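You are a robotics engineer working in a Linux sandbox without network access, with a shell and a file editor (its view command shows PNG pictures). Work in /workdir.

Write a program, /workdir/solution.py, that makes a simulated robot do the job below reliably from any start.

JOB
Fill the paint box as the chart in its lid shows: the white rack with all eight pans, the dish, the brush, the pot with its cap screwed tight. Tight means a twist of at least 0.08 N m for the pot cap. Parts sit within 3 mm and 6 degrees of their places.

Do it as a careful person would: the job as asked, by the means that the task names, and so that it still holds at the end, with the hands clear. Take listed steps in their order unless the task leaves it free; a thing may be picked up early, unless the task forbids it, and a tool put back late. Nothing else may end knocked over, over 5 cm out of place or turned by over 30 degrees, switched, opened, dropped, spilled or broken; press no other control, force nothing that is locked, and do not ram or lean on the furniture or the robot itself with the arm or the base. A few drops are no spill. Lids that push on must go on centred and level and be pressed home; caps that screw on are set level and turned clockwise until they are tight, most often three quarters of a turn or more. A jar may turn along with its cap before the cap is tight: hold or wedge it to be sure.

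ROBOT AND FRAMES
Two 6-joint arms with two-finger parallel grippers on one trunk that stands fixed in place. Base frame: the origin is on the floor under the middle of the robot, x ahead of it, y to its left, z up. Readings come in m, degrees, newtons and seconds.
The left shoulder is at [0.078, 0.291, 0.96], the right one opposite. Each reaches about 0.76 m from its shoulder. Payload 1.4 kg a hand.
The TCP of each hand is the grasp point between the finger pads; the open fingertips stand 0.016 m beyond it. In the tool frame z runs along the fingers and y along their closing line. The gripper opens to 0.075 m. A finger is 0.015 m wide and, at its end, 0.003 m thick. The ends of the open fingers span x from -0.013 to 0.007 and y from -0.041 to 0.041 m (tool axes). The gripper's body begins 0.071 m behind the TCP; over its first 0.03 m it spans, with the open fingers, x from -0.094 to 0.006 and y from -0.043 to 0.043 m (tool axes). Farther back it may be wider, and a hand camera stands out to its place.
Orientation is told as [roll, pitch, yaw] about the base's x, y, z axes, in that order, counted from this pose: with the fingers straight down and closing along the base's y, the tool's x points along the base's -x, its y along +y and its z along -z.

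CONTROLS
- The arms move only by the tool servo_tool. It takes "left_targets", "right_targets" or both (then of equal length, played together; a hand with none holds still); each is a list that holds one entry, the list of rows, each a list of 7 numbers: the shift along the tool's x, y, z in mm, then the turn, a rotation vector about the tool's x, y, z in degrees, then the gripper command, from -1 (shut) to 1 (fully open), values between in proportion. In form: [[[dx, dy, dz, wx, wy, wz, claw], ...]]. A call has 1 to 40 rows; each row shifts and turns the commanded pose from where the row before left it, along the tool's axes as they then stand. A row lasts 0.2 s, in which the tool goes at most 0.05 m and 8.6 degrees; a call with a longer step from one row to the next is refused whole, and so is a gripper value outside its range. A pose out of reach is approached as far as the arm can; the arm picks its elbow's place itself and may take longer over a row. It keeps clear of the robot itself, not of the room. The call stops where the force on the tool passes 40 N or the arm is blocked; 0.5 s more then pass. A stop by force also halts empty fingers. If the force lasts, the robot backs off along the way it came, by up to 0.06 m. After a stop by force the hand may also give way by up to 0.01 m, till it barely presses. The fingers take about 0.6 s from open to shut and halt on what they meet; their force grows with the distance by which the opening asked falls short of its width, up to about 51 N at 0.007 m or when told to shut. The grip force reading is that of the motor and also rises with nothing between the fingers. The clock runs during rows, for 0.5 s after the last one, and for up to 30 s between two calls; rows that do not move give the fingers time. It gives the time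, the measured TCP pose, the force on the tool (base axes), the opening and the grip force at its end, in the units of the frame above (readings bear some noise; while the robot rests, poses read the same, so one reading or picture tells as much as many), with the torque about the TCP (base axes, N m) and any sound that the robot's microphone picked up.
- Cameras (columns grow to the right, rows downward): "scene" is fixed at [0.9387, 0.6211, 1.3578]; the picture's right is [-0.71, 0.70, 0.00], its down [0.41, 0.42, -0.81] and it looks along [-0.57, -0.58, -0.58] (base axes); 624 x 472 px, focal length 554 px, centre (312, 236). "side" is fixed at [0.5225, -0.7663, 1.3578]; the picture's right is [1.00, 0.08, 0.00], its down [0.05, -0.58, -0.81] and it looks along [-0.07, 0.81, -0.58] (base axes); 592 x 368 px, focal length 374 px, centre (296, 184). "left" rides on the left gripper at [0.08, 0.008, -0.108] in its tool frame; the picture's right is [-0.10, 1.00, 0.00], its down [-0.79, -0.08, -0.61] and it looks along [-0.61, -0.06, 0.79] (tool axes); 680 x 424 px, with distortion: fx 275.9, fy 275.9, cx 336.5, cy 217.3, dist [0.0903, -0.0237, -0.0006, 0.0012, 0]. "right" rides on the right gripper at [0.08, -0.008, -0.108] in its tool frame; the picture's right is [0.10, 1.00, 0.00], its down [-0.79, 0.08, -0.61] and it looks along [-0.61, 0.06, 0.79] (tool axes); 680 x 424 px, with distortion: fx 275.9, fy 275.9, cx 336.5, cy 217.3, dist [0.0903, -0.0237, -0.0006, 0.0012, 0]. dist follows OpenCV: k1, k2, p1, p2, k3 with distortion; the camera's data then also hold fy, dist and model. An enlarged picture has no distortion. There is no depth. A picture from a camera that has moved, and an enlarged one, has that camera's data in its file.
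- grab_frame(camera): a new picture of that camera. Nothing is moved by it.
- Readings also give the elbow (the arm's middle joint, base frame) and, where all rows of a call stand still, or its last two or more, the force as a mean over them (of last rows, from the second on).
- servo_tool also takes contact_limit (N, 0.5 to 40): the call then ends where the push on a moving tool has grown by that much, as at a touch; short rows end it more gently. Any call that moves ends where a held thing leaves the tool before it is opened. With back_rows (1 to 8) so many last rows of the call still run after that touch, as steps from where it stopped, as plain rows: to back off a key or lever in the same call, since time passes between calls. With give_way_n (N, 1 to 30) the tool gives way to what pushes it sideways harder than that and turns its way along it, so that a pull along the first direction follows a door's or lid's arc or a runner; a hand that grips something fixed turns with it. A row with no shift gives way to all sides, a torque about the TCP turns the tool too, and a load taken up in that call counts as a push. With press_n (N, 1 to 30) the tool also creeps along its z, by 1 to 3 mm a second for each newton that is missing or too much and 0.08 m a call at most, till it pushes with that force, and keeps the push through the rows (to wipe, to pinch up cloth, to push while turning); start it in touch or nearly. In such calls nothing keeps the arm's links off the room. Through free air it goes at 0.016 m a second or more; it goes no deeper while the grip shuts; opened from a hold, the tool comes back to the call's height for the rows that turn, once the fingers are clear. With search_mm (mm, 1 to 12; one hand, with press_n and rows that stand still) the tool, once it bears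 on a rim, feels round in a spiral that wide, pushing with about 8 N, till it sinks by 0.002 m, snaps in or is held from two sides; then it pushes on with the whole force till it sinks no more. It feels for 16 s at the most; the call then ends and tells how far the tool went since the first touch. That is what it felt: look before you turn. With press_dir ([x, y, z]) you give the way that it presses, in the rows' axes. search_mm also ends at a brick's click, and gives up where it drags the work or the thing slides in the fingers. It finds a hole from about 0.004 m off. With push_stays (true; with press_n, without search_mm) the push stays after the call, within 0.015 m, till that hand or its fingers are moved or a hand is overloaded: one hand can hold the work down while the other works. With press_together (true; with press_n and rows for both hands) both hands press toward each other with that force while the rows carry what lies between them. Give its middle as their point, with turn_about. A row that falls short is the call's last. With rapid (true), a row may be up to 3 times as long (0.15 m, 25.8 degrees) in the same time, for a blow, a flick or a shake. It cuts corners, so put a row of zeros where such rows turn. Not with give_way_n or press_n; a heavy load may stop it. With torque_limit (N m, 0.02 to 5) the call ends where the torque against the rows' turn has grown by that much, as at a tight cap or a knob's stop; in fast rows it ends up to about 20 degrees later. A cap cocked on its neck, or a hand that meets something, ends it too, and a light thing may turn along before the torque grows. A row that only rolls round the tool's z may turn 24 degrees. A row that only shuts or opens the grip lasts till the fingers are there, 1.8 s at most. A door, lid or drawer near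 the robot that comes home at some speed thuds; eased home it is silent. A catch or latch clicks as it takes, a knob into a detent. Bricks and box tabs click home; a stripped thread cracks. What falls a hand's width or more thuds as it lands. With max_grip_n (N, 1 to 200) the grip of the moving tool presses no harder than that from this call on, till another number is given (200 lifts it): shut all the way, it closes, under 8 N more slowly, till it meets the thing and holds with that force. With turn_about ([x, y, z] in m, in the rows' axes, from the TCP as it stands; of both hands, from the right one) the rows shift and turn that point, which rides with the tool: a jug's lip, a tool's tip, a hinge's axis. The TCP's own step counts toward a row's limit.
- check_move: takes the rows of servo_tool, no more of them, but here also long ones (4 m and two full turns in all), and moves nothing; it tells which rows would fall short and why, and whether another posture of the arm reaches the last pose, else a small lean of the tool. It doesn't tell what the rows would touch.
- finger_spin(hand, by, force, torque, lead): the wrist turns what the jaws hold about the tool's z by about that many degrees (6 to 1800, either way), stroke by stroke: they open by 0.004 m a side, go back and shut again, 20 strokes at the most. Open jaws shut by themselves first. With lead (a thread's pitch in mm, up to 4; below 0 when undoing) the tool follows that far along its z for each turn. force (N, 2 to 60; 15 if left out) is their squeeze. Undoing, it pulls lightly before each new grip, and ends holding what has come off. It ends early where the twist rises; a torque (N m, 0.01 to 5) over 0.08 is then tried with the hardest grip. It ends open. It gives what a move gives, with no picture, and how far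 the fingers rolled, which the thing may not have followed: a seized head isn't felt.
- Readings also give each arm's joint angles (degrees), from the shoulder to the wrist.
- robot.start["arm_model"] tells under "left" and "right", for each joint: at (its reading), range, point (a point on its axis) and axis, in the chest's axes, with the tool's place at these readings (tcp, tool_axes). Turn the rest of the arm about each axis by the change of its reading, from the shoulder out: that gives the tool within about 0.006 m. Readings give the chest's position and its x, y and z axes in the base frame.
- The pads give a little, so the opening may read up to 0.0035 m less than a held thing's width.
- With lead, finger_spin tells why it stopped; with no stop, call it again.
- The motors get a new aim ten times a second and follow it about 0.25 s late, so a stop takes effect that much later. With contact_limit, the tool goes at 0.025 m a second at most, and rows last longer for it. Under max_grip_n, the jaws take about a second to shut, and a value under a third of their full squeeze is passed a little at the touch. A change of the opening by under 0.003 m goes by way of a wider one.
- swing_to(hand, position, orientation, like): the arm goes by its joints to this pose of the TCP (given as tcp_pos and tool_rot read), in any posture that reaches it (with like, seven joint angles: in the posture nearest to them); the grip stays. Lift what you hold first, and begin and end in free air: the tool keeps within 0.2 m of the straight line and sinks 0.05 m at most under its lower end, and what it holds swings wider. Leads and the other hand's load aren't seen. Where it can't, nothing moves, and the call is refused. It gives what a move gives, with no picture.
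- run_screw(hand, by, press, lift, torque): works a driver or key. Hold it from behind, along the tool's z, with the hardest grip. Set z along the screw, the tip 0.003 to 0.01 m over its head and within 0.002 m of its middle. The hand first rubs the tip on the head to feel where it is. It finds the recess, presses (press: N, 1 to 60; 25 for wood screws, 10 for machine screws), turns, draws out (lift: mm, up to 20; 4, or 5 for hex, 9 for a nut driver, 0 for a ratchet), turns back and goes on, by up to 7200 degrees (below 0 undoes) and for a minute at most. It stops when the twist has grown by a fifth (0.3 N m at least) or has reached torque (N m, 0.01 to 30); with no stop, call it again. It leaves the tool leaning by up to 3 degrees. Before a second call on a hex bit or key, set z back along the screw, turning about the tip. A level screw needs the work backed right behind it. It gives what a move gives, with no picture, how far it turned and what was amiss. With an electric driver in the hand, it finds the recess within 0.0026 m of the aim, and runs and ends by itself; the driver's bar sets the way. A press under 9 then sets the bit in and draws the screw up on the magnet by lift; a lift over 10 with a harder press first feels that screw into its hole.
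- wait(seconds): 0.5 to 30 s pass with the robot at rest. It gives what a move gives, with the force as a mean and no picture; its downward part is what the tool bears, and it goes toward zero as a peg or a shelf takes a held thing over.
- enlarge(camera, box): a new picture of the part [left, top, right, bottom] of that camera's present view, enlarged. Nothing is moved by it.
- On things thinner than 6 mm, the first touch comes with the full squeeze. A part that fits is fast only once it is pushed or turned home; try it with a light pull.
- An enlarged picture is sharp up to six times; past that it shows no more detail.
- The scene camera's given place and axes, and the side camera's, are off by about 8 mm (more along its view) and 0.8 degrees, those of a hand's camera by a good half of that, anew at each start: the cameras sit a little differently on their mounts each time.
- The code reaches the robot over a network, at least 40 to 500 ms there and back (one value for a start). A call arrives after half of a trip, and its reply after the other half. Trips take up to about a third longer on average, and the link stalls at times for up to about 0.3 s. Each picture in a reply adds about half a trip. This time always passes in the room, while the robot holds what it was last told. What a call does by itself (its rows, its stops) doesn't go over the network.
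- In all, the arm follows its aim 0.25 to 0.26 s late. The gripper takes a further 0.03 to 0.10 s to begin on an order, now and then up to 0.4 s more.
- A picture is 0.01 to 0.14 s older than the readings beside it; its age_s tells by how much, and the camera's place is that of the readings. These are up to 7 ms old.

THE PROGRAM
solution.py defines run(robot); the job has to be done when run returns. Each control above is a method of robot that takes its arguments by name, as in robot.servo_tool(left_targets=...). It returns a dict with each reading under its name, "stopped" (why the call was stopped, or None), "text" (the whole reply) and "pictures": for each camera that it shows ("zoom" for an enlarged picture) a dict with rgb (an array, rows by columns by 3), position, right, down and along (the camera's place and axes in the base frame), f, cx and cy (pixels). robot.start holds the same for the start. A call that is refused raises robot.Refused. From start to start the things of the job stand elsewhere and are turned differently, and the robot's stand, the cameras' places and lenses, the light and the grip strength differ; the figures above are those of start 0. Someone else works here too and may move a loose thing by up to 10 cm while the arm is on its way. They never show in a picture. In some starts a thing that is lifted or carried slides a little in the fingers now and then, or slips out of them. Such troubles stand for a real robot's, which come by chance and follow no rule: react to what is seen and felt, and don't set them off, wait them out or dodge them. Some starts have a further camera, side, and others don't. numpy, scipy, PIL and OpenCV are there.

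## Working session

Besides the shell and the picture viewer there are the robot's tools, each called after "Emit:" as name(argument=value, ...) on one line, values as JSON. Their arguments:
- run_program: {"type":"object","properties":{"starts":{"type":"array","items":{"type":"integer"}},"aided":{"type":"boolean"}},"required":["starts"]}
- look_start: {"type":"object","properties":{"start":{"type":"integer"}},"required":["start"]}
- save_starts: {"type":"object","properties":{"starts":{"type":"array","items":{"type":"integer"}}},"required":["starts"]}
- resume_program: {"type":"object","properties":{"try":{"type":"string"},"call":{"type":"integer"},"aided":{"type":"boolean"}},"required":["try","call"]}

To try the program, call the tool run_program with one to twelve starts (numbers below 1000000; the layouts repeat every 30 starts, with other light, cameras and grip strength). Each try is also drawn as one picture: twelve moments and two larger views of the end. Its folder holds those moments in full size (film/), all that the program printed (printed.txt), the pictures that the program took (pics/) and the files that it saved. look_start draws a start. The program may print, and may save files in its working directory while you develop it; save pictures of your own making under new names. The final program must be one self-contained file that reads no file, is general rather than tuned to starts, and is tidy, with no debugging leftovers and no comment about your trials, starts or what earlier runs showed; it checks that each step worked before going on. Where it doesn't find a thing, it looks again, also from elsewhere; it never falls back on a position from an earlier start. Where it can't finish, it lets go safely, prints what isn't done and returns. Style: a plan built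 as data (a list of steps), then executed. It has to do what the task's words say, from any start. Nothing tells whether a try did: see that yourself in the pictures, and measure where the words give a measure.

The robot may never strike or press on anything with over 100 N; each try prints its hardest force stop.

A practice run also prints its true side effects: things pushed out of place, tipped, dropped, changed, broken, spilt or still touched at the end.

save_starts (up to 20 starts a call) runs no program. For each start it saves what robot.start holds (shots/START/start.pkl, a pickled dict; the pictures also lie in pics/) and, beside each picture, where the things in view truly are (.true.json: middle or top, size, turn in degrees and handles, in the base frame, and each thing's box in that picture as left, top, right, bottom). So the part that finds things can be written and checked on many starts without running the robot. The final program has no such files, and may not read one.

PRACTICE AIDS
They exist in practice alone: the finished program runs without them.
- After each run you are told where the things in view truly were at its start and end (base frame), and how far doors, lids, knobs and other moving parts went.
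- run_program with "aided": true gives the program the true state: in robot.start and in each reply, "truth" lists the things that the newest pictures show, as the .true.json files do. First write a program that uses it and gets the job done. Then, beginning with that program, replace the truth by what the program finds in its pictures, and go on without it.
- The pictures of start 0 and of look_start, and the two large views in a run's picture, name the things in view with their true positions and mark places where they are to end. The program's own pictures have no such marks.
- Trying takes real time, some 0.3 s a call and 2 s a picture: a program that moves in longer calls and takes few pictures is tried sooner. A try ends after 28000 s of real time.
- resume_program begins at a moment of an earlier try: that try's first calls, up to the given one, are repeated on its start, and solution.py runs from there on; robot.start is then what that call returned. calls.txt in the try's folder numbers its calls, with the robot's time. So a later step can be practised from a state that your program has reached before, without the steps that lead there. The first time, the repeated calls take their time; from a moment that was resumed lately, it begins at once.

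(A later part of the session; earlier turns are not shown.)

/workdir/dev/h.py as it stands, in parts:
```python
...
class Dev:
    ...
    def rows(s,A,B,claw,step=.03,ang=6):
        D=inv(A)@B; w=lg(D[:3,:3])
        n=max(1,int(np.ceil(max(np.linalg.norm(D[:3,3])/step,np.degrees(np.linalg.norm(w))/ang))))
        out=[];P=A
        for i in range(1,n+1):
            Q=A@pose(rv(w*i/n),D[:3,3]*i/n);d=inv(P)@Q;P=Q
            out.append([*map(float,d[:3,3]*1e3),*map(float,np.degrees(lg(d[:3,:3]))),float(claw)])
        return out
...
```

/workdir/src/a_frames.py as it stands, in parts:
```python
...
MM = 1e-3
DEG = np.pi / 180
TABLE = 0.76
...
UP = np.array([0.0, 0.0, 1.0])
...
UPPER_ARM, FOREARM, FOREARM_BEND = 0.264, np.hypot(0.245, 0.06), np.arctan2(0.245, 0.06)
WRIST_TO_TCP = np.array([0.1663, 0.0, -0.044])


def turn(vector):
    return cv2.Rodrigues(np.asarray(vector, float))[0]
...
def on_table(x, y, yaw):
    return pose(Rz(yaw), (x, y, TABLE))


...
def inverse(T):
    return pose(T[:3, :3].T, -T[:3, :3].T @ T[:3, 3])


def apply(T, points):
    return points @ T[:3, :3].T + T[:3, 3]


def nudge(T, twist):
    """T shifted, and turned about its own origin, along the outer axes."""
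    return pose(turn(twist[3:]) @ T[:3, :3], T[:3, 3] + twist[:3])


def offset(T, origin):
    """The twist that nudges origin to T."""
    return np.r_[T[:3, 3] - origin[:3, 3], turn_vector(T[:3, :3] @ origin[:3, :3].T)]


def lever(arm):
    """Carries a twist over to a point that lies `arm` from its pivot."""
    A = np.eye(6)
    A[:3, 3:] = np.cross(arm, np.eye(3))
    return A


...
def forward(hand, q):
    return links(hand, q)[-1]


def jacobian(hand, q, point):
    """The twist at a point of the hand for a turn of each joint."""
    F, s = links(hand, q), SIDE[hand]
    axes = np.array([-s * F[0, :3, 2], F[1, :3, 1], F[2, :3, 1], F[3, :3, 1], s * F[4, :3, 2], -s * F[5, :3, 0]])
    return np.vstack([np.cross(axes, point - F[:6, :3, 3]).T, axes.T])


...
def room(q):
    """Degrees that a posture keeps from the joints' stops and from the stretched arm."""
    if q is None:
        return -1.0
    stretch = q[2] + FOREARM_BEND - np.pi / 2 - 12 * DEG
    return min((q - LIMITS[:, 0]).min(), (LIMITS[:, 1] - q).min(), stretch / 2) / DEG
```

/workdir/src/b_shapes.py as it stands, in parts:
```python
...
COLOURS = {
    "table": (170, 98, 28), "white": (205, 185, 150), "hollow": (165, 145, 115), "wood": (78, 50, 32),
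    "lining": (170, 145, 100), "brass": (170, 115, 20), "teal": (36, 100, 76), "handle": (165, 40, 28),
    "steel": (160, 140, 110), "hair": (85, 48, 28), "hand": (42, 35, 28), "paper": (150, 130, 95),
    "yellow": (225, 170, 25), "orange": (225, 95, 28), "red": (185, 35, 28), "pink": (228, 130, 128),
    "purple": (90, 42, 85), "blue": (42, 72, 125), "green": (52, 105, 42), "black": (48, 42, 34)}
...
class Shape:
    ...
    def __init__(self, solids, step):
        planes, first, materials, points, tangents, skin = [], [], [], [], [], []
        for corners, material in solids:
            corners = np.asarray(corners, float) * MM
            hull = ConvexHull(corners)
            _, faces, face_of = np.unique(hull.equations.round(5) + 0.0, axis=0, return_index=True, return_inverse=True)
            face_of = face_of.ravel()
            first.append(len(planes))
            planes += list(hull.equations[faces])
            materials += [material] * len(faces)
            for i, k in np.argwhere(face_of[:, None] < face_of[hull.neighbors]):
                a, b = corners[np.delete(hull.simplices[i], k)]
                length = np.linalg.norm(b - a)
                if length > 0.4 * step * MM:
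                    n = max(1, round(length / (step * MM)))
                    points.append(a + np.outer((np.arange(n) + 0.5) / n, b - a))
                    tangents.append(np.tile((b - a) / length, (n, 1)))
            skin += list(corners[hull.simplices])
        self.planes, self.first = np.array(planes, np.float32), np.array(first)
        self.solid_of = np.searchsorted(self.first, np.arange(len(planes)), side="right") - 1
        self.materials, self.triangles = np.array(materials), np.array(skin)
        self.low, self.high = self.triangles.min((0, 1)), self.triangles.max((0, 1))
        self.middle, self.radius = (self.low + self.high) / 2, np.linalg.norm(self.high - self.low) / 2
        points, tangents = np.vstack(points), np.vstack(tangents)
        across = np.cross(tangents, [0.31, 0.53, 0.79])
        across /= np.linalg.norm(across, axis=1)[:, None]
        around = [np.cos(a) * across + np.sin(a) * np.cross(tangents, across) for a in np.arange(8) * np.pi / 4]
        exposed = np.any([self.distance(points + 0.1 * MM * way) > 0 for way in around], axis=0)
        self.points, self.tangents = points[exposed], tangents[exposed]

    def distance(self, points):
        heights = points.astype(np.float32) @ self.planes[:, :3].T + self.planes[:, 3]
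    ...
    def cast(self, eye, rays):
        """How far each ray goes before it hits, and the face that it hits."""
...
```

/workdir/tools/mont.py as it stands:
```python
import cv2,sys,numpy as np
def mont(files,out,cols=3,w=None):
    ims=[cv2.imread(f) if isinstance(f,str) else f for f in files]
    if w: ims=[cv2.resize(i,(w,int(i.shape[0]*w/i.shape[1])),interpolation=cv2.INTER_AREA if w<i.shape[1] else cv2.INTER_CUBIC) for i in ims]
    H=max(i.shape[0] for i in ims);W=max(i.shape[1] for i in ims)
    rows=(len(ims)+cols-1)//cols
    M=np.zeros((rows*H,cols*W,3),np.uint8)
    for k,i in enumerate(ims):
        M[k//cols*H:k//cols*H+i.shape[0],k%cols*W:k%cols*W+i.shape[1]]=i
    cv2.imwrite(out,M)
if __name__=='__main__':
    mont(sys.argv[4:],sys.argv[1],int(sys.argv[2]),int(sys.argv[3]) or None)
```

Emit:
run_program(starts=[3,11,4,15], aided=true)

```text
start 3: the program ran to its end; ended at 262 s after 150 calls; force stops 0; side effects: none; picture: runs/010_start3/film.png
truly, at the start (base frame, m): paint box middle [0.551, -0.056, 0.773], turned -89.0 degrees; pan rack middle [0.59, 0.209, 0.774], turned -93.0 degrees; yellow paint pan middle [0.472, 0.221, 0.768], turned -59.0 degrees; orange paint pan middle [0.432, 0.108, 0.768], turned -85.0 degrees; red paint pan middle [0.432, 0.308, 0.768], turned 147.0 degrees; pink paint pan middle [0.415, 0.04, 0.768], turned 156.0 degrees; purple paint pan middle [0.497, 0.178, 0.768], turned -80.0 degrees; blue paint pan middle [0.497, 0.268, 0.768], turned 62.0 degrees; green paint pan middle [0.516, 0.127, 0.768], turned -26.0 degrees; black paint pan middle [0.453, 0.168, 0.768], turned 14.0 degrees; mixing dish middle [0.425, -0.117, 0.768], turned -80.0 degrees; water pot middle [0.627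, -0.318, 0.774], turned -4.0 degrees; paint brush middle [0.454, -0.313, 0.766], turned -118.0 degrees; pot cap middle [0.691, -0.325, 0.766], turned -81.0 degrees; paint box lid middle [0.664, -0.054, 0.836], turned to 110.0 degrees (shut 0.0, open 110.0)
truly, at the end (base frame, m): paint box middle [0.551, -0.056, 0.773], turned -89.0 degrees; pan rack middle [0.59, 0.209, 0.774], turned -93.0 degrees; yellow paint pan middle [0.472, 0.221, 0.768], turned -59.0 degrees; orange paint pan middle [0.432, 0.108, 0.768], turned -85.0 degrees; red paint pan middle [0.432, 0.308, 0.768], turned 147.0 degrees; pink paint pan middle [0.415, 0.04, 0.768], turned 156.0 degrees; purple paint pan middle [0.497, 0.178, 0.768], turned -80.0 degrees; blue paint pan middle [0.497, 0.268, 0.768], turned 62.0 degrees; green paint pan middle [0.516, 0.127, 0.768], turned -26.0 degrees; black paint pan middle [0.453, 0.168, 0.768], turned 14.0 degrees; mixing dish middle [0.425, -0.117, 0.768], turned -80.0 degrees; water pot middle [0.627, -0.318, 0.774], turned -4.0 degrees; paint brush middle [0.454, -0.313, 0.766], turned -118.0 degrees; pot cap middle [0.691, -0.325, 0.766], turned -81.0 degrees; paint box lid middle [0.664, -0.054, 0.836], turned to 110.0 degrees (shut 0.0, open 110.0); gold star middle [0.49, -0.49, 0.782], turned -91.0 degrees
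truly, parts that move: paint box lid turns from 0 (shut) to 110 (open) degrees: 110 at the start, 110 to 110 on the way, 110 at the end
left sag from start [ 0.03 -0.13  0.1  -0.06  0.12  0.03]
swing lag [ 0.07  0.54  0.76 -0.38  0.08 -0.01] 7.1 None ['stopped', 'text', 'clock', 'chest position', 'chest axes', 'truth', 'pictures']
sag after swing [0.14 0.07 0.43 0.23 0.12 0.05]
right sag from start [ 0.02  0.07  0.35 -0.33 -0.1   0.03]
swing lag [-0.06  0.8   0.64 -0.44 -0.03  0.01] 138.3 None ['stopped', 'text', 'clock', 'chest position', 'chest axes', 'truth', 'pictures']
sag after swing [ 0.01 -0.06  0.53  0.02 -0.15  0.04]

start 11: the program ran to its end; ended at 262 s after 150 calls; force stops 0; side effects: none; picture: runs/010_start11/film.png
truly, at the start (base frame, m): paint box middle [0.459, -0.141, 0.773], turned -87.0 degrees; pan rack middle [0.491, 0.144, 0.774], turned -85.0 degrees; yellow paint pan middle [0.333, -0.104, 0.768], turned 61.0 degrees; orange paint pan middle [0.413, 0.197, 0.768], turned -114.0 degrees; red paint pan middle [0.322, -0.043, 0.768], turned -162.0 degrees; pink paint pan middle [0.347, 0.254, 0.768], turned 1.0 degrees; purple paint pan middle [0.31, 0.036, 0.768], turned 18.0 degrees; blue paint pan middle [0.356, 0.204, 0.768], turned -179.0 degrees; green paint pan middle [0.377, 0.034, 0.768], turned -21.0 degrees; black paint pan middle [0.405, 0.103, 0.768], turned 99.0 degrees; mixing dish middle [0.494, -0.365, 0.768], turned -80.0 degrees; water pot middle [0.416, -0.36, 0.774], turned 38.0 degrees; paint brush middle [0.341, -0.321, 0.766], turned -104.0 degrees; pot cap middle [0.568, -0.368, 0.766], turned 158.0 degrees; paint box lid middle [0.572, -0.136, 0.836], turned to 110.0 degrees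 (shut 0.0, open 110.0); folded glasses middle [0.578, 0.07, 0.781], turned -86.0 degrees
truly, at the end (base frame, m): paint box middle [0.459, -0.141, 0.773], turned -87.0 degrees; pan rack middle [0.491, 0.144, 0.774], turned -85.0 degrees; yellow paint pan middle [0.333, -0.104, 0.768], turned 61.0 degrees; orange paint pan middle [0.413, 0.197, 0.768], turned -114.0 degrees; red paint pan middle [0.322, -0.043, 0.768], turned -162.0 degrees; pink paint pan middle [0.347, 0.254, 0.768], turned 1.0 degrees; purple paint pan middle [0.31, 0.036, 0.768], turned 18.0 degrees; blue paint pan middle [0.356, 0.204, 0.768], turned -179.0 degrees; green paint pan middle [0.377, 0.034, 0.768], turned -21.0 degrees; black paint pan middle [0.405, 0.103, 0.768], turned 99.0 degrees; mixing dish middle [0.494, -0.365, 0.768], turned -80.0 degrees; water pot middle [0.416, -0.36, 0.774], turned 38.0 degrees; paint brush middle [0.341, -0.321, 0.766], turned -104.0 degrees; pot cap middle [0.568, -0.368, 0.766], turned 158.0 degrees; paint box lid middle [0.572, -0.136, 0.836], turned to 110.0 degrees (shut 0.0, open 110.0); glasses case middle [0.63, 0.25, 0.78], turned -80.0 degrees
truly, parts that move: paint box lid turns from 0 (shut) to 110 (open) degrees: 110 at the start, 110 to 110 on the way, 110 at the end
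left sag from start [-0.05  0.27 -0.05  0.28 -0.07 -0.03]
swing lag [ 0.04  0.77  0.71 -0.46  0.07 -0.04] 6.8 None ['stopped', 'text', 'clock', 'chest position', 'chest axes', 'truth', 'pictures']
sag after swing [-0.03 -0.05  0.11  0.14 -0.05 -0.12]
right sag from start [ 0.1  -0.06  0.16  0.41  0.05  0.03]
swing lag [-0.07  0.62  0.62 -0.44 -0.02 -0.01] 138.2 None ['stopped', 'text', 'clock', 'chest position', 'chest axes', 'truth', 'pictures']
sag after swing [-0.02 -0.26  0.28  0.51  0.19  0.1 ]

start 4: the program ran to its end; ended at 319 s after 150 calls; force stops 0; side effects: none; picture: runs/010_start4/film.png
truly, at the start (base frame, m): paint box middle [0.459, 0.016, 0.773], turned -90.0 degrees; pan rack middle [0.49, 0.301, 0.774], turned -89.0 degrees; yellow paint pan middle [0.371, 0.387, 0.768], turned 148.0 degrees; orange paint pan middle [0.324, 0.26, 0.768], turned 34.0 degrees; red paint pan middle [0.548, 0.419, 0.768], turned 0.0 degrees; pink paint pan middle [0.392, 0.19, 0.768], turned -62.0 degrees; purple paint pan middle [0.318, 0.369, 0.768], turned 27.0 degrees; blue paint pan middle [0.379, 0.323, 0.768], turned 21.0 degrees; green paint pan middle [0.385, 0.255, 0.768], turned -31.0 degrees; black paint pan middle [0.337, 0.087, 0.768], turned 15.0 degrees; mixing dish middle [0.463, -0.225, 0.768], turned 74.0 degrees; water pot middle [0.341, -0.003, 0.774], turned 76.0 degrees; paint brush middle [0.339, -0.191, 0.766], turned -96.0 degrees; pot cap middle [0.573, -0.218, 0.766], turned -65.0 degrees; paint box lid middle [0.572, 0.017, 0.836], turned to 110.0 degrees (shut 0.0, open 110.0); folded glasses middle [0.578, 0.22, 0.781], turned -86.0 degrees
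truly, at the end (base frame, m): paint box middle [0.459, 0.016, 0.773], turned -90.0 degrees; pan rack middle [0.49, 0.301, 0.774], turned -89.0 degrees; yellow paint pan middle [0.371, 0.387, 0.768], turned 148.0 degrees; orange paint pan middle [0.324, 0.26, 0.768], turned 34.0 degrees; red paint pan middle [0.548, 0.419, 0.768], turned 0.0 degrees; pink paint pan middle [0.392, 0.19, 0.768], turned -62.0 degrees; purple paint pan middle [0.318, 0.369, 0.768], turned 27.0 degrees; blue paint pan middle [0.379, 0.323, 0.768], turned 21.0 degrees; green paint pan middle [0.385, 0.255, 0.768], turned -31.0 degrees; black paint pan middle [0.337, 0.087, 0.768], turned 15.0 degrees; mixing dish middle [0.463, -0.225, 0.768], turned 74.0 degrees; water pot middle [0.341, -0.003, 0.774], turned 76.0 degrees; paint brush middle [0.339, -0.191, 0.766], turned -96.0 degrees; pot cap middle [0.573, -0.218, 0.766], turned -65.0 degrees; folded glasses middle [0.578, 0.22, 0.781], turned -86.0 degrees; turntable middle [0.51, -0.395, 0.858], turned -87.0 degrees
truly, parts that move: paint box lid turns from 0 (shut) to 110 (open) degrees: 110 at the start, 110 to 110 on the way, 110 at the end
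left sag from start [ 0.04  0.03 -0.23  0.32  0.08 -0.06]
swing lag [ 0.01  0.73  0.8  -0.51  0.06 -0.07] 7.5 None ['stopped', 'text', 'clock', 'chest position', 'chest axes', 'truth', 'pictures']
sag after swing [ 0.11 -0.18 -0.12  0.53  0.18  0.02]
right sag from start [ 0.19  0.4  -0.03  0.15  0.14  0.02]
swing lag [ 0.11  1.04  0.65 -0.38  0.07  0.08] 167.7 None ['stopped', 'text', 'clock', 'chest position', 'chest axes', 'truth', 'pictures']
sag after swing [-0.25 -0.08 -0.03  0.09 -0.32 -0.39]

start 15: the program ran to its end; ended at 273 s after 150 calls; force stops 0; side effects: none; picture: runs/010_start15/film.png
truly, at the start (base frame, m): paint box middle [0.499, -0.007, 0.773], turned -88.0 degrees; pan rack middle [0.551, 0.297, 0.774], turned -82.0 degrees; yellow paint pan middle [0.439, 0.215, 0.768], turned -99.0 degrees; orange paint pan middle [0.476, 0.162, 0.768], turned -137.0 degrees; red paint pan middle [0.38, 0.041, 0.768], turned -141.0 degrees; pink paint pan middle [0.375, 0.208, 0.768], turned 31.0 degrees; purple paint pan middle [0.474, 0.284, 0.768], turned 0.0 degrees; blue paint pan middle [0.358, 0.361, 0.768], turned 94.0 degrees; green paint pan middle [0.358, 0.157, 0.768], turned -57.0 degrees; black paint pan middle [0.379, -0.012, 0.768], turned -81.0 degrees; mixing dish middle [0.657, -0.303, 0.768], turned 127.0 degrees; water pot middle [0.361, -0.183, 0.774], turned -97.0 degrees; paint brush middle [0.482, -0.239, 0.766], turned -111.0 degrees; pot cap middle [0.378, -0.106, 0.766], turned -154.0 degrees; paint box lid middle [0.612, -0.002, 0.836], turned to 110.0 degrees (shut 0.0, open 110.0); folded glasses middle [0.628, 0.17, 0.781], turned -86.0 degrees
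truly, at the end (base frame, m): paint box middle [0.499, -0.007, 0.773], turned -88.0 degrees; pan rack middle [0.551, 0.297, 0.774], turned -82.0 degrees; yellow paint pan middle [0.439, 0.215, 0.768], turned -99.0 degrees; orange paint pan middle [0.476, 0.162, 0.768], turned -137.0 degrees; red paint pan middle [0.38, 0.041, 0.768], turned -141.0 degrees; pink paint pan middle [0.375, 0.208, 0.768], turned 31.0 degrees; purple paint pan middle [0.474, 0.284, 0.768], turned 0.0 degrees; blue paint pan middle [0.358, 0.361, 0.768], turned 94.0 degrees; green paint pan middle [0.358, 0.157, 0.768], turned -57.0 degrees; black paint pan middle [0.379, -0.012, 0.768], turned -81.0 degrees; mixing dish middle [0.657, -0.303, 0.768], turned 127.0 degrees; water pot middle [0.361, -0.183, 0.774], turned -97.0 degrees; paint brush middle [0.482, -0.239, 0.766], turned -111.0 degrees; pot cap middle [0.378, -0.106, 0.766], turned -154.0 degrees; folded glasses middle [0.628, 0.17, 0.781], turned -86.0 degrees; gold star middle [0.44, -0.44, 0.782], turned -91.0 degrees
truly, parts that move: paint box lid turns from 0 (shut) to 110 (open) degrees: 110 at the start, 110 to 110 on the way, 110 at the end
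left sag from start [ 0.06 -0.3  -0.01  0.12  0.05  0.16]
swing lag [ 0.06  0.26  0.72 -0.55  0.18  0.17] 6.4 None ['stopped', 'text', 'clock', 'chest position', 'chest axes', 'truth', 'pictures']
sag after swing [ 0.03 -0.13  0.23  0.02  0.09  0.03]
right sag from start [ 0.03  0.26 -0.09  0.17  0.33 -0.04]
swing lag [-0.01  0.92  1.16 -1.05  0.24 -0.03] 143.2 None ['stopped', 'text', 'clock', 'chest position', 'chest axes', 'truth', 'pictures']
sag after swing [ 0.13  0.03  0.65 -0.07  0.05  0.06]
```

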